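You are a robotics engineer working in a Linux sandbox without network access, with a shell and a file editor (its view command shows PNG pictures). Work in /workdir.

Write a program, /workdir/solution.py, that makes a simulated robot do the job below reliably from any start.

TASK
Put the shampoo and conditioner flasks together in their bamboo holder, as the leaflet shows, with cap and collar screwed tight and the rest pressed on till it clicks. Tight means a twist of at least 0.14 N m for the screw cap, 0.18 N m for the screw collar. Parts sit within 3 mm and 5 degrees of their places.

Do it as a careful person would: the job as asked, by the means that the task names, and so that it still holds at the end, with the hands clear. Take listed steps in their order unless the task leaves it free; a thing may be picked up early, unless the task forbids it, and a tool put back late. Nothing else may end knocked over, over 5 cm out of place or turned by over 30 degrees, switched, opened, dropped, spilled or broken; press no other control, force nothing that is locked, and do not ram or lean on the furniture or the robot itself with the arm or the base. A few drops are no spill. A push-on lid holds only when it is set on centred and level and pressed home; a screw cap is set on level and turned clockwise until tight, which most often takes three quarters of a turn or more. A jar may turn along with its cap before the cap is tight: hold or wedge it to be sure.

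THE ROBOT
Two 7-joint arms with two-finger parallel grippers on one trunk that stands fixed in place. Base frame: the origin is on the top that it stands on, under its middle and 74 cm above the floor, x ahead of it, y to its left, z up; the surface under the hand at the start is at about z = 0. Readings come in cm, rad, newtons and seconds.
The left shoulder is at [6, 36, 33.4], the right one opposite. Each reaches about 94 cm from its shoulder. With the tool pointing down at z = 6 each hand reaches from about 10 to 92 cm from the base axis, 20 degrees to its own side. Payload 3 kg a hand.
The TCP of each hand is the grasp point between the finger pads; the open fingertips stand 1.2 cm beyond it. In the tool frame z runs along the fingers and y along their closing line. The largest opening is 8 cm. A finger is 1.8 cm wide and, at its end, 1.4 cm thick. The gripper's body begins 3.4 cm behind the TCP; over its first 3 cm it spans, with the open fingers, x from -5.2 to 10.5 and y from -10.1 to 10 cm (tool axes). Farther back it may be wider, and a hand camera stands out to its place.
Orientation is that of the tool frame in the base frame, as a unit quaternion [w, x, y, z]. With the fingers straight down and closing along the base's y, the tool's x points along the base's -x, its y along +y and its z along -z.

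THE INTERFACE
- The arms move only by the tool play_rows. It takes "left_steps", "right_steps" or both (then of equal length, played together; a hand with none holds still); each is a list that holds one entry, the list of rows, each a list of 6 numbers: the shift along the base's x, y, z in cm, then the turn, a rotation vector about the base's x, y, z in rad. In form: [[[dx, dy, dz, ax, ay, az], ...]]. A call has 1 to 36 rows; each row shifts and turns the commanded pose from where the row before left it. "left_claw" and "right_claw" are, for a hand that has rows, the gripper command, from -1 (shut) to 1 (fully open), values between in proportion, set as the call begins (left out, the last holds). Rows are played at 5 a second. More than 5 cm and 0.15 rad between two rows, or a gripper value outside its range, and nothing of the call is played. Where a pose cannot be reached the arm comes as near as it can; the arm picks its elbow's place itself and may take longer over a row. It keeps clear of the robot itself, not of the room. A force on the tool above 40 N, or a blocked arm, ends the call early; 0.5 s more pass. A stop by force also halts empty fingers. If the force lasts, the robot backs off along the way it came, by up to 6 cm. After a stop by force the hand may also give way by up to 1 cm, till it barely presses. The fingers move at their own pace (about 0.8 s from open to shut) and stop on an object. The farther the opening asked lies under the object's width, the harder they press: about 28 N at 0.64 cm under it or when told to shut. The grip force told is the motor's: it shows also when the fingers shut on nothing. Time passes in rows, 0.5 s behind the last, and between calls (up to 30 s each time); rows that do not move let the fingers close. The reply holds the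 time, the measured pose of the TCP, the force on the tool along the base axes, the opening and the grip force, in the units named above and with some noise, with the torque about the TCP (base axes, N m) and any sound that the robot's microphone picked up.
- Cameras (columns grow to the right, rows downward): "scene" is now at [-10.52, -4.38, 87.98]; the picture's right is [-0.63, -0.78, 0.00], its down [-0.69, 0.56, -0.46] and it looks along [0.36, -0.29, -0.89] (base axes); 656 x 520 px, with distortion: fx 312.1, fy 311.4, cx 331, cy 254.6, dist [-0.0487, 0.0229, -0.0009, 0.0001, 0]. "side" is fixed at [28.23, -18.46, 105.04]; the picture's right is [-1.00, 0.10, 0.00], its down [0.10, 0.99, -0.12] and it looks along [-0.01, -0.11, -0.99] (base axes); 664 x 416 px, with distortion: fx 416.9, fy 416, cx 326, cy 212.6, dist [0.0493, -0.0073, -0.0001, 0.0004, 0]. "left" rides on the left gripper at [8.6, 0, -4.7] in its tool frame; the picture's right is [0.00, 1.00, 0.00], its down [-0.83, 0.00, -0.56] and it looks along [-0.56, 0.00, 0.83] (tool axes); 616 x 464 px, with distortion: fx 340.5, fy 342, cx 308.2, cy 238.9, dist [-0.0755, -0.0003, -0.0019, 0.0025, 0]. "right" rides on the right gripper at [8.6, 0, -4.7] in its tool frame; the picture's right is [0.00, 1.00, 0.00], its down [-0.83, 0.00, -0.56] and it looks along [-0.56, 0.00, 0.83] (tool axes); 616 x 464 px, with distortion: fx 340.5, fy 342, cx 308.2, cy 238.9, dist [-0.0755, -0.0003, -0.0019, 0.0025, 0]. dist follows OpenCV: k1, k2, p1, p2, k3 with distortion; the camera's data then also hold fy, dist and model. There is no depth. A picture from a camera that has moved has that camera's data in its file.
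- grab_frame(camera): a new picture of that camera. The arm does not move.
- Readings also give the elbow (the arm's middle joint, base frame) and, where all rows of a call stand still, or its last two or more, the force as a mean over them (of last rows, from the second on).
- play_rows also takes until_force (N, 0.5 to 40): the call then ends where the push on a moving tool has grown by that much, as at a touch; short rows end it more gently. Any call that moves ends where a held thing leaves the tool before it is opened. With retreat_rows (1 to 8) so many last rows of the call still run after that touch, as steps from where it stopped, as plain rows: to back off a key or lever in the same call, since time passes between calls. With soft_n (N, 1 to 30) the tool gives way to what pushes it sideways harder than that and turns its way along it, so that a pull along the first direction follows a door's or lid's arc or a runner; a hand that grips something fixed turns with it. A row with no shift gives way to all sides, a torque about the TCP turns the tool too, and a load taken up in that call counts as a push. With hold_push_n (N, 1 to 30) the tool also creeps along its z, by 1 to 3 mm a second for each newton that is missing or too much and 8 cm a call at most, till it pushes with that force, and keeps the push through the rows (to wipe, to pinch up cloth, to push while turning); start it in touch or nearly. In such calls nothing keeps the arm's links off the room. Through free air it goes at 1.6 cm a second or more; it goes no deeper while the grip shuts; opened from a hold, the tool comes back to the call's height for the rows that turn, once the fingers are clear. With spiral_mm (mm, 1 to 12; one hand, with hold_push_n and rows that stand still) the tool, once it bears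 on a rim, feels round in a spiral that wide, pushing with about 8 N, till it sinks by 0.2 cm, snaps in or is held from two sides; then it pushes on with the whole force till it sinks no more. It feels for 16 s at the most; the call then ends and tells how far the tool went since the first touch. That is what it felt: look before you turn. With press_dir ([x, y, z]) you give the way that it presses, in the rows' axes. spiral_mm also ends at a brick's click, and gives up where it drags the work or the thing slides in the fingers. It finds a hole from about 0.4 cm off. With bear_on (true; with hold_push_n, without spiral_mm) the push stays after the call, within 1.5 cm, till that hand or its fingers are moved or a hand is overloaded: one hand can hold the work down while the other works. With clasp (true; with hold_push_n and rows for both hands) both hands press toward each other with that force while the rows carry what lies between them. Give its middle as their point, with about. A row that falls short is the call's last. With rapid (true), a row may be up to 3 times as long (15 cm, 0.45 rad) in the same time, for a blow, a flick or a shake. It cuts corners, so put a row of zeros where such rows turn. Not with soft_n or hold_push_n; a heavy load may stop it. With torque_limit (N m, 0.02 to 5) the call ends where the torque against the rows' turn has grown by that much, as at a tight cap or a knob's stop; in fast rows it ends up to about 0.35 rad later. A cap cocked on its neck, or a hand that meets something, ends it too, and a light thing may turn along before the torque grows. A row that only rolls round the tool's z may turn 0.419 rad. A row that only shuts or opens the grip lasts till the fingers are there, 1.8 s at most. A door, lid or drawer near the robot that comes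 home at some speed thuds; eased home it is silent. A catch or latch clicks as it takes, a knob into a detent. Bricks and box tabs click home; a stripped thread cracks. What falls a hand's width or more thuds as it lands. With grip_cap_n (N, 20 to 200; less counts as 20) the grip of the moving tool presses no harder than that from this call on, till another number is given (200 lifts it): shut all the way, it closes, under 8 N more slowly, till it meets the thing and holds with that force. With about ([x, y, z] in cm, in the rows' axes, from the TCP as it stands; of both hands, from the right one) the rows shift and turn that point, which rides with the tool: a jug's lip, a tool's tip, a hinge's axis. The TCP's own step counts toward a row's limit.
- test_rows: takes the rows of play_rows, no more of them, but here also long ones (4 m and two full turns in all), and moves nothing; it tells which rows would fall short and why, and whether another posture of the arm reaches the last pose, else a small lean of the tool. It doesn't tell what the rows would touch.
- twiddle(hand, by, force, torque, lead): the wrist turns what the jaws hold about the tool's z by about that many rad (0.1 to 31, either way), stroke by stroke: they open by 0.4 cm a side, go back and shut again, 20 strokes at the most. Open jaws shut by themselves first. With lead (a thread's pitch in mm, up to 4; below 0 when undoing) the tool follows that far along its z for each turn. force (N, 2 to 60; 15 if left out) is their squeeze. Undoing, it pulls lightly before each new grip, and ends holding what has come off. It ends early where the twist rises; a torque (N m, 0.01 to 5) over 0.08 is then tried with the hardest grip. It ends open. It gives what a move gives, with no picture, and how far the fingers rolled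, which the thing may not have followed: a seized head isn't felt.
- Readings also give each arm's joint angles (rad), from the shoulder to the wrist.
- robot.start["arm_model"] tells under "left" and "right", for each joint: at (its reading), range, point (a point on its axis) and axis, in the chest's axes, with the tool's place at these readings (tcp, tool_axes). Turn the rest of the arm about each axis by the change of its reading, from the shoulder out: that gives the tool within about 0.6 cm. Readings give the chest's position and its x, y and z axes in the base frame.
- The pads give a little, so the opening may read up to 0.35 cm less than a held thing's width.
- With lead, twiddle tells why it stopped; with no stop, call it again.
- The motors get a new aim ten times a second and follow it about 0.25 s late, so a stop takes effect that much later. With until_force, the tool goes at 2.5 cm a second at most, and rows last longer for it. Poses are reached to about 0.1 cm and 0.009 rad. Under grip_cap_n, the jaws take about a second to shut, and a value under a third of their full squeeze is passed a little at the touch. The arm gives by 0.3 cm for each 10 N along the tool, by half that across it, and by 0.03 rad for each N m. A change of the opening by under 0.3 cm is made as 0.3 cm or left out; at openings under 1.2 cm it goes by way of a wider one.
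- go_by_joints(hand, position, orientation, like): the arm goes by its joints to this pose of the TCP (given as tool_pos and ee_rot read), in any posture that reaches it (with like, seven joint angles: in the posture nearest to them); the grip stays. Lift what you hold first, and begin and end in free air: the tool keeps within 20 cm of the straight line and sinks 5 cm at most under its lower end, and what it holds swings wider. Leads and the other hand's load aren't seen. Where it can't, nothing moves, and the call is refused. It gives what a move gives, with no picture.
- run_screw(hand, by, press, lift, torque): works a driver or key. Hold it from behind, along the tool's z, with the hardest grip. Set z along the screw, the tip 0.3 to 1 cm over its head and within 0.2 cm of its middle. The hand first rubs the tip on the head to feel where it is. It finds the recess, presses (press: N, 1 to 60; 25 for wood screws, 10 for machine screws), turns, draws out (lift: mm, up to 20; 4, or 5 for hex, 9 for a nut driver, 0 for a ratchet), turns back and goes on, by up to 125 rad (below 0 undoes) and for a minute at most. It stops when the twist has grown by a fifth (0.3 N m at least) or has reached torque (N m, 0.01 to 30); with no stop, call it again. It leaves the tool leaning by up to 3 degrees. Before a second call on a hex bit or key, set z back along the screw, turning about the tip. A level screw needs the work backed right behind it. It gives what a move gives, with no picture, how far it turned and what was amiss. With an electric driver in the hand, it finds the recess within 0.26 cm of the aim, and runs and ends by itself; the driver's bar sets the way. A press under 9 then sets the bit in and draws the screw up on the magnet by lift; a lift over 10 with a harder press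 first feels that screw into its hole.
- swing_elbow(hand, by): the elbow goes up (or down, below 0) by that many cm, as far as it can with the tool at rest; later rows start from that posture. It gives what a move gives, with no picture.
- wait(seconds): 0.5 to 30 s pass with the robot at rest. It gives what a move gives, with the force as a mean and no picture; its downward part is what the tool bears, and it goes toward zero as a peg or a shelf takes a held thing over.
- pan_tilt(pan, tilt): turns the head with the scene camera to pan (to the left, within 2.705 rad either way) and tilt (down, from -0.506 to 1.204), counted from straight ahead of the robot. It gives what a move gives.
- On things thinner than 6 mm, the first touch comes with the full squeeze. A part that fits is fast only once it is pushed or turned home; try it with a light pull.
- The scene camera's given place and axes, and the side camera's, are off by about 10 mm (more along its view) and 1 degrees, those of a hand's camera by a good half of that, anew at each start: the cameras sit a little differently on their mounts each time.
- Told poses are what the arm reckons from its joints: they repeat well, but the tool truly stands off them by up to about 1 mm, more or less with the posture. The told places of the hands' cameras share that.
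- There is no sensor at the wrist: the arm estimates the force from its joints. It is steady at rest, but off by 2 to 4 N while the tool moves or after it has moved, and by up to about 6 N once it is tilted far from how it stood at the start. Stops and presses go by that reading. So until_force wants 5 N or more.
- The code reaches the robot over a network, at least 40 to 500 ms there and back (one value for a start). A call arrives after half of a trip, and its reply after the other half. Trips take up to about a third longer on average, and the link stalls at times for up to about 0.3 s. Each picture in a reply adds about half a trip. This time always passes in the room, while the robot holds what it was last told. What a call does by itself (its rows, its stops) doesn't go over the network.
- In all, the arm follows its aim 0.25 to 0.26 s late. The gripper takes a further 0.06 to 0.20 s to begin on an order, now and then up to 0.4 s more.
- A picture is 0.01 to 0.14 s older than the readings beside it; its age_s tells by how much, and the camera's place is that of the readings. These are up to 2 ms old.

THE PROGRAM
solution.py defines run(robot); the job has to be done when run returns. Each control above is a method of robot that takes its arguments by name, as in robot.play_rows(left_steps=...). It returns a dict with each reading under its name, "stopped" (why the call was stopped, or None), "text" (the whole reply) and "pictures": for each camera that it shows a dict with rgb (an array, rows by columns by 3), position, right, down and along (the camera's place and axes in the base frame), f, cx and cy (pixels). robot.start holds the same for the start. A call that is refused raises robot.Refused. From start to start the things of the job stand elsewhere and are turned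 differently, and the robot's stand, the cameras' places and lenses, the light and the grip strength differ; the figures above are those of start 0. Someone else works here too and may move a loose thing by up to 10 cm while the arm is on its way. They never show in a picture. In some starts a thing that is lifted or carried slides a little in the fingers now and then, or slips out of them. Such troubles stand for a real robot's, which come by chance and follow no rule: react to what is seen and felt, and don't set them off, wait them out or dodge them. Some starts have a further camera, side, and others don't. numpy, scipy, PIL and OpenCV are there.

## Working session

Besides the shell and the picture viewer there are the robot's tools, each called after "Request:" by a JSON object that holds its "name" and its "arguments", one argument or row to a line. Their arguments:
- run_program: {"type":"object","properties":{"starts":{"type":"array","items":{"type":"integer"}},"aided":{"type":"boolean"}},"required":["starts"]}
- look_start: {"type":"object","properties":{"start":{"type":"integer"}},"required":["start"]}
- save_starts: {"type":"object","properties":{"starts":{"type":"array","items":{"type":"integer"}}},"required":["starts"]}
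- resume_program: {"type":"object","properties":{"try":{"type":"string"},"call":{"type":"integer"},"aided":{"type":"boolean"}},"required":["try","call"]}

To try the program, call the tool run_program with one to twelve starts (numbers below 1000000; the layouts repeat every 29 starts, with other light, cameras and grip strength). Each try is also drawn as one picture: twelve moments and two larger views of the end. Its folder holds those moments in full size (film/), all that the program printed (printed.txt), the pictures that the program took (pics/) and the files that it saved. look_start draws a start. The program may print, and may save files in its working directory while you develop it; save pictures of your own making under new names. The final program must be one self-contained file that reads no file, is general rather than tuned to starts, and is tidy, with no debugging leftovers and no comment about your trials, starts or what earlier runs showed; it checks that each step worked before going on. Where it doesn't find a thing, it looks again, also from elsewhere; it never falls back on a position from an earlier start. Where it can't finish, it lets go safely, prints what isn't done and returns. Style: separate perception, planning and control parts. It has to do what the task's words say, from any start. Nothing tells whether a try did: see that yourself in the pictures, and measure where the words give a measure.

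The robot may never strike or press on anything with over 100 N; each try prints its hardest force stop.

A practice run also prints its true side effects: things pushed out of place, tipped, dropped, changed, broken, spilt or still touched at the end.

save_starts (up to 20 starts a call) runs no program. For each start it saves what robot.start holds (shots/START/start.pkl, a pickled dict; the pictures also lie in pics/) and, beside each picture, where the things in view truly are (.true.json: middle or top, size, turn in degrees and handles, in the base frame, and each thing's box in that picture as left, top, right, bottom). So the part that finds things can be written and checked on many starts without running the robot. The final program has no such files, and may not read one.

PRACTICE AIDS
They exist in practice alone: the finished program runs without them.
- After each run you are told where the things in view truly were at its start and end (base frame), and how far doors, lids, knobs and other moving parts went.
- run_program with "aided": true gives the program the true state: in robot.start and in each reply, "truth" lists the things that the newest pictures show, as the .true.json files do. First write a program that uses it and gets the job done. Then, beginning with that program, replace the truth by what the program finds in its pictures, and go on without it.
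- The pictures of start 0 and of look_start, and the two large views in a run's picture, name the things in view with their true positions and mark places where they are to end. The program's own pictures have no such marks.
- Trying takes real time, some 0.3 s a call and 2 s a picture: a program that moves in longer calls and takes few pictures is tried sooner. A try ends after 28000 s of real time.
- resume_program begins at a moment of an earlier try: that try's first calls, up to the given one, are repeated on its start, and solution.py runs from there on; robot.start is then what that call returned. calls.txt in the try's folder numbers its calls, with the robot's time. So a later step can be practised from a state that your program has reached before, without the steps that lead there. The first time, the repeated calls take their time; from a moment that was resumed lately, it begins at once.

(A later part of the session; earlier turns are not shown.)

```bash
cd /workdir/dev && ls && wc -l k_*.py && grep -n "def hover" -A60 k_job.py
```

```text
ba.py
build.sh
calls.py
d2.py
d3.py
data.py
diag.py
draw.py
explore2.py
explore_base.py
fake.py
fakeall.sh
feas.py
feas.sh
held.sh
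k_arm.py
k_arms.py
k_coll.py
k_eyes.py
k_fit.py
k_geom.py
k_head.py
k_job.py
k_model.py
k_parts.py
k_plan.py
k_see.py
k_view.py
kin0.py
lib.py
mast.py
mont.py
p_col.py
probe_an.py
probe_an2.py
probe_an3.py
rect.py
sub.py
t_ask.py
t_block.py
t_cal.py
t_cal2.py
t_carry.py
t_col.py
t_crop.py
t_det.py
t_det2.py
t_dev.py
t_drop.py
t_flip.py
t_flip2.py
t_flipall.py
t_flipsum.py
t_foot.py
t_foot2.py
t_grip.py
t_held.py
t_held2.py
t_held3.py
t_held4.py
t_hem.py
t_hit.py
t_hollow.py
t_pad.py
t_replay.py
t_rest.py
t_route.py
t_route2.py
t_shape.py
t_shift.py
t_state.py
t_sup.py
t_swing.py
t_wrap.py
train.py
vis.py
why.py
x_eyes.py
x_geo.py
x_log.py
x_phys.py
x_phys2.py
x_phys3.py
x_probe.py
x_rig.py
x_watch.py
   111 k_arm.py
   138 k_arms.py
   272 k_coll.py
   181 k_eyes.py
   132 k_fit.py
    85 k_geom.py
     8 k_head.py
   524 k_job.py
   145 k_model.py
   190 k_parts.py
   526 k_plan.py
   167 k_see.py
   214 k_view.py
  2693 total
298:    def hover(self, step):
299-        """Brings the held part over its seat and measures both; tells whether that is in reach."""
300-        self.use(self.hand, self.world.seat(step)[:3, 3])
301-        for _ in range(4):
302-            self.find_missing()
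303-            place = functools.partial(self.planner.place, self.hand, step, self.grasp)
304-            reach = place(self.arms.joints(self.hand)) or place()
305-            if reach is None:
306-                return False
307-            self.travel(self.hand, reach.posture)
308-            for _ in range(3):
309-                view, unmoved = self.sight(step.base)
310-                if not unmoved:
311-                    break
312-                self.measure_hold(view)
313-                above = shifted(self.aim_for(self.world.seat(step)), (self.world.free_height(step) + HOVER / 2) * UP)
314-                gap = pose_gap(self.arms.tool(self.hand), above)
315-                if np.linalg.norm(gap[3:]) > 0.35:
316-                    break
317-                self.arms.align(self.hand, above)
318-                self.check_hold()
319-                if np.linalg.norm(gap[:2]) < 0.25 and np.linalg.norm(gap[3:]) < 0.05:
320-                    return True
321-        return False
322-
323-    def insert(self, step, feel):
324-        """Lowers the held part onto its seat and presses it on; tells whether it went in."""
325-        arms, hand, self.arms.latched = self.arms, self.hand, False
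326-        limit = {"set": 0.5, "press": 0.4, "screw": THREAD_RISE + 0.4}[step.fixing]
327-        touched = arms.line(hand, shifted(self.aim_for(self.world.seat(step)), -1.2 * UP), 0.35, until_force=TOUCH)
328-        self.check_hold()
329-        if not touched:
330-            self.eyes.forget(HOLDER)
331-            return False
332-        if feel and self.height_over_seat(step) > limit:
333-            arms.push_down(hand, 10, spiral_mm=4)
334-        if step.fixing == "press":
335-            self.press_home()
336-        elif self.height_over_seat(step) > limit:
337-            arms.push_down(hand, 10)
338-        self.check_hold()
339-        return arms.latched or self.height_over_seat(step) < limit
340-
341-    def press_home(self):
342-        for force in PRESSES:
343-            if not self.arms.latched:
344-                self.arms.push_down(self.hand, force)
345-
346-    def leave(self, step):
347-        """Draws the hand back from a seated part, and notes whether that has clicked and stayed home."""
348-        self.back_off()
349-        if self.arms.latched:
350-            self.fast.add(step.name)
351-
352-    def fit(self, step):
353-        """Puts the held part on its seat and lets go of it."""
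354-        for attempt in range(3):
355-            if not self.hover(step):
356-                break
357-            above = self.arms.tool(self.hand)
358-            if self.insert(step, feel=attempt > 0):
```

```bash
cd /workdir/dev && cat k_plan.py
```

```text
# --------------------------------------------------------------------------
# Planning: grasps, views, and which hand takes a part where
# --------------------------------------------------------------------------

APPROACH = 9.0      # a part is looked at from this far before it is grasped
HOVER = 3.0         # gap under a held part while its place is looked at
LIFT = 5.0
UNKNOWN_HEIGHT = 16.0   # nothing but the leaflet stands taller on the table
OUT_OF_REACH = 100.0
END_GRIP = 9.0      # cost of gripping an oval by its ends, between which it tends to twist
CARRYING = 0.05     # cost of each cm that a part is carried over the table
HOLDER_SHIFTS = (4.0, 7.0, 10.0, 13.0)
STEMS = {"nozzle insert": 1.07}     # a part that stands is taken by its stem: the fingers stay this high, over its flange
SEARCH_GRID = np.array([(x, y, 1.0) for x in range(-2, 76, 3) for y in range(-69, 70, 3)])
CLEARANCE = 0.35    # kept between the tool and things; more in plans for later, less as a last resort
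READY = {"wall": np.array([1.0, -0.6, 0, 2.2, 0, 1.45, -0.8]), "room": np.array([-0.2, -0.4, 0, 2.1, 0, 1.4, -0.8])}
PARKED = {"wall": np.array([0.9, -0.75, 0, 1.6, 0, 2.2, -0.8]), "room": np.array([-2.0, -0.3, 0, 2.1, 0, 1.4, -0.8])}

Grasp = namedtuple("Grasp", "tool span opening cost")       # tool: its pose in the part's frame
Reach = namedtuple("Reach", "cost tool posture")            # posture: where the straight way to the tool pose begins
Landing = namedtuple("Landing", "cost tool pose")           # the tool as a part touches down, and the part as it settles
Transfer = namedtuple("Transfer", "cost name hand grasp pick spot dragged", defaults=(False,))  # spot: None for the seat

HOLDER_GRASPS = [      # by the web between the pockets, or by an end wall
    Grasp(pose([x, 0.45, 3.4], yawed(heading) @ turn([0, lean, 0]) @ tool_down(0)), span, span + 1.1, abs(x) / 5 + abs(lean))
    for x, span in ((0, 4.6), (9.4, 2.4), (-9.4, 2.4)) for heading in (PI / 2, -PI / 2) for lean in (0, 0.25, -0.25)]


def cheapest(options):
    return min(filter(None, options), key=lambda option: option.cost, default=None)


def solids_of(name, T, doubt=0.0):
    if name == HOLDER:
        return [Solid(T @ pose([0, 0, HOLDER_SIZE[2] / 2]), HOLDER_SIZE / 2)]
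    if name == LEAFLET:
        width, height = LEAFLET_SIZE
        return [Solid(T @ LEAFLET_SHEET @ pose([0, 7, height / 2]), np.add((width / 2, 7, height / 2), 1.4 * doubt + 0.1))]
    shape = SHAPES[name]
    z, a, b = shape.rings[:, :3].T
    shoulder = shape.height if shape.round else z[a > b].max()
    solids = [Solid(T @ pose([0, 0, shoulder / 2]), (a.max(), b.max(), shoulder / 2), 0.9 * b.max())]
    if shoulder < shape.height:
        solids.append(Solid(T @ pose([0, 0, shape.height / 2]), (a[-1], a[-1], shape.height / 2), a[-1]))
    return solids


def load_spheres(name, held):
    shape = SHAPES[name]
    half = np.array([shape.length / 2, shape.width / 2, 0])
    spheres = spheres_in(-half, half + [0, 0, shape.height], min(shape.width, shape.height) / 2)
    return np.c_[apply(held, spheres[:, :3]), spheres[:, 3] * 1.25]


def lifted(tool):
    """Where the tool goes with a part that it has taken: up, and partly back the way it came."""
    return shifted(tool, LIFT * unit(UP - tool[:3, 2]))


def eased_off_feet(tool, spheres):
    """A tool pose, moved a little off an arm's foot if it comes so near that the robot would swing its elbow to dodge."""
    centres = placed_spheres(tool, spheres)
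    gaps = np.array([foot.distance(centres) - spheres[:, 3] for foot in ARM_FEET])
    foot, sphere = np.unravel_index(gaps.argmin(), gaps.shape)
    outward = unit((centres[sphere] - ARM_FEET[foot].T[:3, 3]) * [1, 1, 0])
    return shifted(tool, np.clip(0.62 - gaps.min(), 0, 0.35) * outward)


def grasp_at(name, tool, span, cost):
    """The grasp at a tool pose, drawn back till the palm clears the part; a list of one, or none."""
    for back in (0, 0.4, 0.8):
        centres = placed_spheres(backed(tool, back), HAND_SPHERES)
        if min((solid.distance(centres) - HAND_SPHERES[:, 3]).min() for solid in solids_of(name, np.eye(4))) > 0.25:
            return [Grasp(backed(tool, back), span, min(WIDEST, span + 1.5), cost + back)]
    return []


def fitting_grasps(step):
    """Grasps with which a part can be put on its seat: from above, and slanted for an oval one."""
    shape, found = SHAPES[step.name], []
    if shape.round:
        return grasp_at(step.name, pose([0, 0, step.grip], tool_down(0)), shape.width, 0)
    for across, span in ((0, shape.width), (PI / 2, shape.length)):
        for pitch in np.radians([0, 20, -20, 35, -35, 48, -48, 65, -65, 88]):
            tool = pose([0, 0, step.grip], yawed(across) @ turn([0, pitch, 0]) @ tool_down(0))
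            cost = (0.5 + 0.5 * abs(pitch) if pitch else 0) + (END_GRIP if across else 0)
            found += grasp_at(step.name, tool, span, cost)
    return sorted(found, key=lambda grasp: grasp.cost)


def table_grasps(name, rest, fine):
    """Grasps for moving a part about on the table; fine adds awkward ones for a part that is hemmed in."""
    shape, found, resting = SHAPES[name], [], rest.pose
    if 0 < rest.tilt < PI:
        axis = middle_of(name, resting)[2]
        holds = [(PI / 2 + half, shape.length, share * shape.height, max(1.6, axis + 0.6), 0.5 + 4 * abs(share))
                 for half in (0, PI) for share in (0, 0.18, -0.18)]
        holds += [(half, shape.height, 0, 2 * axis - 0.1, 4) for half in (0, PI) if not shape.round]    # by rim and top
    else:
        spans = [(0, shape.width, 0)] + ([] if shape.round else [(PI / 2, shape.length, END_GRIP / 3)])
        depths = [(1.8, 0.5)] + ([(0.7, 2.5), (0, 3.5)] if fine and shape.round else [])
        holds = [(heading, span, 0, max(1.7, shape.height - depth - (0 if shape.round else shape.height / 12)), cost + extra)
                 for heading, span, extra in spans for depth, cost in depths]
    leans = np.radians(np.arange(-72, 73, 6) if fine else [0, 15, -15, 27, -27, 42, -42, 48])
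    skews = (0, 0.14, -0.14, 0.28, -0.28) if fine and not shape.round else (0,)
    for heading, span, offset, height, cost in holds:
        for skew in skews:
            chord = span / math.cos(skew) + 1.8 * abs(math.tan(skew))
            for lean in leans if chord < WIDEST - 0.35 else []:
                place = [offset + min(0.6, 1.5 * abs(lean)) * np.sign(lean), 0, height]
                if name in STEMS and rest.tilt == 0:
                    place = [0, 0, STEMS[name] + FINGER_REACH * math.cos(lean) + FINGER_WIDTH / 2 * abs(math.sin(lean))]
                tool = pose(rotation=yawed(heading + skew)) @ pose(place, turn([0, lean, 0]) @ tool_down(0))
                found += grasp_at(name, inverse(resting) @ tool, chord, cost + 0.7 * abs(lean) + 8 * abs(skew))
    return sorted(found, key=lambda grasp: grasp.cost)


def pinches(name, T):
    """Rough grasps from all sides, good enough to drag a part by."""
    points, spheres, found = apply(T, SHAPES[name].hull), tool_spheres(WIDEST), []
    top = points[:, 2].max()
    for heading, lean in itertools.product(np.arange(24) * PI / 12, np.radians(np.arange(-30, 61, 6))):
        R = yawed(heading) @ turn([0, lean, 0]) @ tool_down(0)
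        span, height = np.ptp(points @ R[:, 1]), max(top - 1.8, 0.45 - (spheres[:, :3] @ R[2] - spheres[:, 3]).min())
        if span < WIDEST - 0.6 and height < top + 0.4:
            for aside in (0, 0.4, 0.8):
                place = middle_of(name, T) * [1, 1, 0] + yawed(heading) @ [np.sign(lean) * aside + lean / 2, 0, height]
                found += grasp_at(name, inverse(T) @ pose(place, R), span, span + abs(lean) + 3 * aside)
    return sorted(found, key=lambda grasp: grasp.cost)


def landings(name, grasp):
    """The ways to set a held part down at the origin. It may touch down askew, so long as it then falls into a rest."""
    shape, spheres, best = SHAPES[name], tool_spheres(grasp.opening), {}
    leans = np.radians(np.arange(-48, 89))
    for lean, R in zip(leans, turn(np.outer(leans, [0, 1, 0])) @ tool_down(0) @ grasp.tool[:3, :3].T):
        part = shape.grounded(R)
        rest = shape.rest_for(part)
        side = unit(R[2, :2]) if shape.round else np.array([0, math.copysign(1, R[2, 1])])
        up = R @ np.r_[math.sin(rest.tilt) * side, math.cos(rest.tilt)]
        fall = math.acos(min(1, up[2]))
        share = fall / max(0.1, rest.most - rest.tilt if tilt_of(part) > rest.tilt else rest.tilt - rest.least)
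        cost, kind = 12 * share ** 2 + 2 * fall + max(0, lean - 0.85) * 5, (rest.tilt, lean > 0.85)
        if share < (0.85 if shape.round else 0.4) and (kind not in best or cost < best[kind].cost):
            tool = part @ grasp.tool
            if Space.gap(placed_spheres(tool, spheres), spheres[:, 3], [], FINGER_SPHERES) > 0.4:
                best[kind] = Landing(cost, tool, shape.grounded(turn(fall * unit(np.cross(up, UP))) @ R))
    return list(best.values())


def touch_down(name, grasp, tool, spot):
    """The tool's and the part's pose of a planned landing, made good for how the part is really held."""
    for landing in sorted(landings(name, grasp), key=lambda landing: landing.cost):
        if abs(tilt_of(landing.pose) - tilt_of(spot)) < 0.1 and abs(math.asin(landing.tool[2, 0]) - math.asin(tool[2, 0])) < 0.2:
            place = pose(middle_of(name, spot) * [1, 1, 0], yawed(math.atan2(-tool[0, 1], tool[1, 1])))
            return place @ landing.tool, place @ landing.pose
    return tool, spot


class Planner:
    """Chooses among hands, grasps and postures, with the idle arm parked."""

    def __init__(self, world):
        self.world, self.shunned = world, {hand: [] for hand in HANDS}
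        self.clearance, self.early_moves = CLEARANCE, []
        self.wall_hand = max(HANDS, key=lambda hand: foot_of(hand) @ world.poses[LEAFLET][:3, 1])
        self.sides = {self.wall_hand: "wall", other_hand(self.wall_hand): "room"}

    def wall(self):
        """The wall runs behind the leaflet and past the nearer arm."""
        leaflet = self.world.poses[LEAFLET]
        back = leaflet[:3, 1]
        behind, beside = leaflet[:3, 3] + 13 * back, foot_of(self.wall_hand) + 25 * back
        along = unit(behind - beside)
        normal = unit(back - (back @ along) * along)
        return Solid(pose(behind + 50 * normal, np.c_[along, normal, UP]), (300, 50, 300))

    def parked(self, hand, work=None):
        """An idle arm's posture; it turns its back on work that comes near its foot, and leans away."""
        x, y = (np.inf, 0) if work is None else (work - foot_of(hand))[:2]
        if self.sides[hand] == "wall" or math.hypot(x, y) > 27:
            return PARKED[self.sides[hand]]
        away = math.atan2(y if hand == "right" else -y, x) - PI
        return np.array([min((-2.7, -2.1, -1.5), key=lambda q: abs(q - away)), 0.5, 0, 1.5, 0, 1.2, -0.8])

    def ready(self, hand):
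        return READY[self.sides[hand]]

    def solids(self, without=()):
        return [solid for name, T in self.world.poses.items() if name not in without
                for solid in solids_of(name, T, self.world.doubts[name])] + [self.wall()]

    def unknown_solids(self):
        """Where things may stand that have not been found yet."""
        names = [name for name in [*self.world.missing(), *self.world.unsure] if name != LEAFLET]
        heights = [SHAPES[name].height if name in SHAPES else HOLDER_SIZE[2] for name in names]
        return [Solid(pose([50, 0, 0]), (50, 90, min(UNKNOWN_HEIGHT, max(heights) + 1)))] if heights else []

    def space(self, hand, without=(), work=None):
        return Space(hand, self.solids(without), self.parked(other_hand(hand), work))

    def reach(self, space, choices, tool, ways, near=None, bound=np.inf):
        """The easiest of some tool poses. ways(T) gives the poses that straight moves lead from or to."""
        best, choices = None, np.array([T for T in choices if abs(T[2, 1]) < 0.25 and T[2, 2] < 0.1])
        for T in choices[space.tool_gap(choices, tool) > self.clearance] if len(choices) else []:
            ends = ways(T)
            swept = np.array([T] + [stepped(T, pose_gap(T, end) * share) for end in ends for share in (.2, .45, .7, 1)])
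            gap = space.tool_gap(swept, tool).min()
            if gap < self.clearance:
                continue
            for cost, joints in best_postures(space, T, 2, near):
                cost += 0.8 * max(0, 2 - gap)
                if cost >= bound:
                    break
                paths = [follow(space.hand, joints, end) for end in ends]
                if any(path is None or space.arm_gap(path).min() < 0.3 for path in paths):
                    continue
                posture, passed = paths[0][-1], np.vstack(paths)
                cost += 4 * max(0, 1 - joint_room(passed).min() / 0.15) + self.dislike(space.hand, posture)
                cost += 5 * (passed[:, WRIST_BEND].min() < 0.12)      # a straight wrist makes the forearm swing
                if cost < bound and follow(space.hand, posture, T) is not None:
                    best, bound = Reach(cost, T, posture), cost
        return best

    def dislike(self, hand, posture):
        """Extra cost of a posture for being like ones that have led to trouble."""
        trouble = sum(math.exp(-np.sum((posture - bad) ** 2) / 0.5) for bad in self.shunned[hand])
        return 6 * trouble if trouble < 2.5 else np.inf

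    def pick(self, hand, name, grasp, T, bound=np.inf):
        choices = [T @ like @ grasp.tool for like in likenesses(SHAPES[name])]
        return self.reach(self.space(hand, [name], T[:3, 3]), choices, tool_spheres(grasp.opening),
                          lambda tool: [backed(tool, APPROACH), lifted(tool)], bound=bound)

    def place(self, hand, step, grasp, near=None):
        seat, rise = self.world.seat(step), self.world.free_height(step) + HOVER
        choices = [seat @ like @ grasp.tool for like in likenesses(SHAPES[step.name])]

        def ways(tool):
            strokes = [tool @ pose(rotation=yawed(a)) for a in (-1.3, 1.3)] if step.fixing == "screw" else []
            return [shifted(tool, rise * UP), backed(tool, APPROACH)] + strokes

        without = [step.name] + ([] if step.base == HOLDER else self.world.stack(step))
        return self.reach(self.space(hand, without, seat[:3, 3]), choices, tool_spheres(grasp.opening), ways, near)

    def press(self, hand, step, near=None):
        """The pose in which the shut fingertips touch the top of a seated part."""
        top = self.world.seat(step) @ pose([0, 0, SHAPES[step.name].height + FINGER_REACH])
        choices = [top @ pose(rotation=tool_down(a)) for a in np.arange(12) * PI / 6]
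        return self.reach(self.space(hand, self.world.stack(step) + [step.name], top[:3, 3]), choices, tool_spheres(0),
                          lambda tool: [backed(tool, APPROACH)], near)

    def direct(self, step, T, active, places):
        """The best way to bring a part from pose T straight to its seat. places keeps what is worked out."""
< truncated lines 257-282 >
...       points = points[self.on_table(points)]
        solids = self.solids([name]) + CAMERA_MAST + ARM_FEET
        room = np.min([solid.distance(points - lower * UP) for solid in solids for lower in (0, 3)], 0)
        room -= max(SHAPES[name].length, SHAPES[name].height) / 2
        cost = np.maximum(0, 8 - room) + CARRYING * np.linalg.norm(points - self.world.poses[name][:3, 3], axis=1)
        for hand in HANDS:
            away = np.linalg.norm((points - foot_of(hand))[:, :2], axis=1)
            cost += 0.4 * np.maximum(0, np.abs(away - 50) - 12)
        spots = []
        for i in np.argsort(cost):
            if room[i] > 2 and all(np.linalg.norm(points[i, :2] - spot[:2]) > 7 for spot in spots):
                spots.append(points[i] * [1, 1, 0])
        return spots[:4]

    def table_picks(self, step, active, enough=12, drawback=lambda grasp: 0):
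        """Ways to pick a part up, the best first: (cost, hand, grasp, reach). drawback adds to a grasp's cost."""
        name, T, picks = step.name, self.world.poses[step.name], []
        for fine in (False, True):
            grasps = table_grasps(name, SHAPES[name].rest_for(T), fine) + ([] if fine else fitting_grasps(step))
            for cost, grasp in sorted(((grasp.cost + drawback(grasp), grasp) for grasp in grasps), key=lambda entry: entry[0]):
                for hand in HANDS:
                    pick = self.pick(hand, name, grasp, T) if len(picks) < enough and cost < OUT_OF_REACH else None
                    if pick is not None:
                        picks.append((cost + pick.cost + (0 if hand == active else 1.2), hand, grasp, pick))
            if picks:
                break
            enough = min(enough, 4)
        return sorted(picks, key=lambda entry: entry[0])

    def ways_down(self, hand, name, grasp, landing, points, near):
        """The ways to land a held part at some points, the easiest first: (reach, pose of the part)."""
        space, spheres, found = self.space(hand, [name]), tool_spheres(grasp.opening), []
        distinct = 12 if abs(landing.pose[2, 2]) < 0.99 else 1 if SHAPES[name].round else 6
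        for point in points:
            carrying = CARRYING * np.linalg.norm((point - tool_at(hand, near)[:3, 3])[:2])
            for first in range(distinct):
                choices = [pose(point, yawed(k * PI / 6)) @ landing.tool for k in range(first, 12, distinct)]
                reach = self.reach(space, choices, spheres, lambda tool: [shifted(tool, 4 * UP), backed(tool, APPROACH)], near)
                if reach is not None:
                    found.append((reach._replace(cost=reach.cost + carrying), reach.tool @ inverse(landing.tool) @ landing.pose))
        return sorted(found, key=lambda way: way[0].cost)

    def put_down(self, hand, name, grasp, near, spot=None):
        """The reach for setting a held part down, and its pose then: as like the given one as can be."""
        def unlikeness(way):
            return 0 if spot is None else np.linalg.norm(pose_gap(spot, nearest_likeness(SHAPES[name], way[1], spot))[3:])

        tilt = 0 if spot is None else tilt_of(spot)
        options = sorted(landings(name, grasp), key=lambda landing: landing.cost + 10 * abs(tilt_of(landing.pose) - tilt))
        for points in ([] if spot is None else [middle_of(name, spot) * [1, 1, 0]], self.free_spots(name)):
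            for landing in options:
                ways = self.ways_down(hand, name, grasp, landing, points, near)
                if ways:
                    return min(ways, key=lambda way: way[0].cost + 20 * unlikeness(way))
        raise Failure(f"there is no place to put the {name} down")

    def over_bare_spot(self, hand, name, near):
        """The reach for laying down a part that hangs in the fingers in some unknown way; or None."""
        choices = [pose(spot + 6 * UP, tool_down(a)) for spot in self.free_spots(name) for a in np.arange(6) * PI / 3]
        return self.reach(self.space(hand, [name]), choices, tool_spheres(WIDEST),
                          lambda tool: [backed(tool, max(APPROACH, SHAPES[name].height))], near)

    def relay(self, step, active, places=None):
        """The best way to move a part to a bare spot; given places, to a pose nearer to being fitted."""
        name, shape, now = step.name, SHAPES[step.name], tilt_of(self.world.poses[step.name])
        points, onward, best = self.free_spots(name), {}, None

        def fits(landing):
            return tilt_of(landing.pose) < (0.1 if shape.round else 2)

        def worth(landing):
            tilt = tilt_of(landing.pose)
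            if places is None or fits(landing):
                return landing.cost if tilt < now + 0.2 else np.inf
            return landing.cost + 10 + 5 * tilt if tilt < now - 0.2 else np.inf

        def drawback(grasp):
            return min(map(worth, landings(name, grasp)), default=np.inf)

        for tried, (cost, hand, grasp, pick) in enumerate(self.table_picks(step, active, 16, drawback)):
            if best is not None and tried > 4:
                break
            for landing in landings(name, grasp):
                ways = self.ways_down(hand, name, grasp, landing, points, pick.posture) if worth(landing) < np.inf else []
                for rank, (down, spot) in enumerate(ways):
                    total = cost - drawback(grasp) + worth(landing) + down.cost
                    if best is not None and (rank > 2 or total + 1 > best.cost):
                        break
                    if places is not None and fits(landing):
                        key = (hand, *spot[:3, 2:].round(1).ravel(), shape.round or round(heading_of(spot) % PI, 1))
                        if key not in onward:
                            onward[key] = self.direct(step, spot, hand, places)
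                        total += onward[key].cost if onward[key] else 30 if now > 2 else np.inf
                    if total < (np.inf if best is None else best.cost):
                        best = Transfer(total, name, hand, grasp, pick, spot)
        return best

    def make_way(self, step, active):
        """A move that brings a hemmed-in part into the open, or else a loose neighbour that is in the way."""
        relay, trial, tried = self.relay(step, active), self.after(()), []
        if relay is not None:
            return relay
        middle = middle_of(step.name, self.world.poses[step.name])
        loose = [other for other in self.world.loose() if other != step]
        for other in sorted(loose, key=lambda other: np.linalg.norm(self.world.poses[other.name][:3, 3] - middle))[:4]:
            del trial.world.poses[other.name]
            tried.append(other)
            if trial.table_picks(step, active, 1):
                return next(filter(None, (self.relay(blocker, active) for blocker in tried[::-1])), None)
        return None

    def transfer(self, step, active):
        """How to get a part on its way: straight to its seat if that is easy, else by way of the table."""
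        places = {}
        options = [self.direct(step, self.world.poses[step.name], active, places)]
        if options[0] is None or options[0].cost > 6:
            relay = self.relay(step, active, places)
            options.append(relay and relay._replace(cost=relay.cost + 1))
        best = cheapest(options)
        if best is None and any(self.place(hand, step, grasp) for hand in HANDS for grasp in fitting_grasps(step)):
            return self.make_way(step, active) or self.after((), 0.05).make_way(step, active) or self.drag_clear(step)
        return best

    def drag_clear(self, step):
        """The last resort for a part that lies against something: to pinch it with no room to spare, and drag it off."""
        name, T, close = step.name, self.world.poses[step.name], self.after(())
        close.world.doubts[LEAFLET] = 0
        solids, grasps = close.solids([name]) + CAMERA_MAST + ARM_FEET, pinches(name, T)
        shifts = np.array([distance * yawed(k * PI / 8)[:, 0] for distance in (5, 8, 11) for k in range(16)])
        ways = middle_of(name, T) + shifts[:, None] * np.linspace(0, 1, 12)[:, None]
        room = np.min([solid.distance(ways) for solid in solids], 0)
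        clear = (room.min(1) > min(room[0, 0], MODELS[name].radius) - 0.1) & self.on_table(ways[:, -1])
        for clearance in (CLEARANCE, 0.05, -0.2):
            close.clearance = clearance
            for shift in shifts[clear][np.argsort(-room[clear, -1])][:4]:
                move = close.drag(name, grasps, shift)
                if move is not None:
                    return move
        return None

    def drag(self, name, grasps, shift):
        """The easiest way to slide a thing over the table."""
        T, best = self.world.poses[name], None
        spaces = [self.space(hand, [name], T[:3, 3]) for hand in HANDS]
        for grasp, space in itertools.product(grasps, spaces):
            bound = np.inf if best is None else best.cost - grasp.cost
            pick = bound > 0 and self.reach(
                space, [T @ grasp.tool], tool_spheres(grasp.opening),
                lambda tool: [backed(tool, APPROACH), shifted(tool, shift), backed(shifted(tool, shift), APPROACH)], bound=bound)
            if pick:
                best = Transfer(pick.cost + grasp.cost, name, space.hand, grasp, pick, shifted(T, shift), True)
        return best

    def after(self, steps, clearance=None):
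        """A planner for the state in which these steps are done."""
        planner = copy.deepcopy(self)
        planner.clearance = self.clearance if clearance is None else clearance
        for step in steps:
            planner.world.fix(step)
        return planner

    def early_move(self, active):
        """A move that is needed before the flasks go in, lest a seat or a part be out of reach later; or None."""
        if self.seats_cost() >= OUT_OF_REACH:
            return self.holder_shift(active)
        for index, step in enumerate(STEPS):
            if self.early_moves.count(step) > 3 or self.after(STEPS[:index], CLEARANCE + 0.5).table_picks(step, active, 1):
                continue
            move = self.relay(step, active)
            if move is None and not self.after(STEPS[:index]).table_picks(step, active, 1):
                move = self.make_way(step, active) or self.holder_shift(active, step)
            if move is not None:
                self.early_moves.append(step)
                return move
        return None

    def seats_cost(self):
        """How awkward the round parts' seats are to reach."""
        planner, total = self.after(()), 0
        for step in STEPS:
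            if SHAPES[step.name].round:
                reaches = [planner.place(hand, step, fitting_grasps(step)[0]) for hand in HANDS]
                total += min((reach.cost for reach in reaches if reach), default=OUT_OF_REACH)
            planner.world.fix(step)
        return total

    def holder_shift(self, active, hemmed=None):
        """The least shift of the empty holder that leaves the seats and a hemmed-in part in reach, or what clears its way."""
        holder, options = self.world.poses[HOLDER], []
        outline = apply(holder, spheres_in(HOLDER_SIZE * [-0.5, -0.5, 0], HOLDER_SIZE * [0.5, 0.5, 1], 1.0)[:, :3])

        def bars(solids, shift):
            gaps = np.array([[solid.distance(outline + share * shift).min() for share in (0, 0.5, 1)] for solid in solids])
            return (gaps[:, 1:] < np.minimum(gaps[:, :1], 1.8)).any()

        for distance in HOLDER_SHIFTS:
            for heading in np.arange(12) * PI / 6:
                shift, trial = distance * yawed(heading)[:, 0], self.after(())
                trial.world.put(HOLDER, shifted(holder, shift))
                if bars(solids_of(LEAFLET, self.world.poses[LEAFLET], 1.0) + CAMERA_MAST + ARM_FEET, shift) or (
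                        hemmed and not trial.table_picks(hemmed, None, 1)):
                    continue
                blockers = [step for step in self.world.loose() if bars(solids_of(step.name, self.world.poses[step.name]), shift)]
                options.append((trial.seats_cost() + 10 * len(blockers), shift, blockers))
            for cost, shift, blockers in sorted(options, key=lambda option: option[0]):
                move = cost < OUT_OF_REACH and (self.relay(blockers[0], active) if blockers else self.drag(HOLDER, HOLDER_GRASPS, shift))
                if move:
                    return move
        return None

    def view(self, hand, target, distance, tool, used, arms):
        """A posture whose camera looks at a point, from another side than the used tool poses did. arms: their joints."""
        things = self.solids(self.world.lost) + CAMERA_MAST + ARM_FEET
        space, best = Space(hand, self.solids() + self.unknown_solids(), arms[other_hand(hand)]), None
        for pitch in (0.0, 0.3, 0.55, -0.25):
            for heading in np.arange(12) * PI / 6:
                R = yawed(heading) @ turn([0, pitch, 0]) @ tool_down(0)
                T = pose(target - R @ (CAMERA_PLACE + distance * CAMERA_SIGHT), R)
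                sight = np.linspace(apply(T, CAMERA_PLACE), target, 12)[:-2]
                if space.tool_gap(T[None], tool)[0] < 2.5:
                    continue
                hidden = min(solid.distance(sight).min() for solid in things) < 0.5
                sameness = sum(max(0, T[:3, 1] @ other[:3, 1] + 0.6) ** 2 for other in used[-4:])
                for cost, joints in best_postures(space, T, 1, arms[hand]):
                    cost += 1.5 * sameness + 0.5 * abs(pitch) + 6 * hidden
                    if (best is None or cost < best.cost) and space.arm_gap(joints)[0] > 1.6 and self.dislike(hand, joints) < 5:
                        best = Reach(cost, T, joints)
        return best

    def telling_spot(self, name):
        """The point to look at for a second sight of a thing: its middle, or the leaflet's nearer lower corner."""
        T = self.world.poses[name]
        if name != LEAFLET:
            return middle_of(name, T)
        corners = apply(T @ LEAFLET_SHEET, [(side * LEAFLET_SIZE[0] / 2, 0, 2) for side in (-1, 1)])
        return min(corners, key=lambda corner: np.linalg.norm(corner - foot_of(self.wall_hand)))

    def search_spot(self, name, unseen):
        """The next point to look at for a missing thing. unseen tells how little each point of the grid has been seen."""
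        known = self.world.poses.get(name, self.world.poses.get(HOLDER))
        middle = np.array([30.0, 0, 0]) if known is None else known[:3, 3] * [1, 1, 0]
        bare = np.min([solid.distance(SEARCH_GRID) for solid in self.solids(self.world.lost) + ARM_FEET], 0) > 0.5
        points = SEARCH_GRID[bare]
        chance = unseen[bare] * np.exp(-np.linalg.norm(points - middle, axis=1) / (12 if name in self.world.lost else 25))
        return points[np.argmax([chance[near].sum() for near in KDTree(points).query_ball_point(points, 14)])]
```

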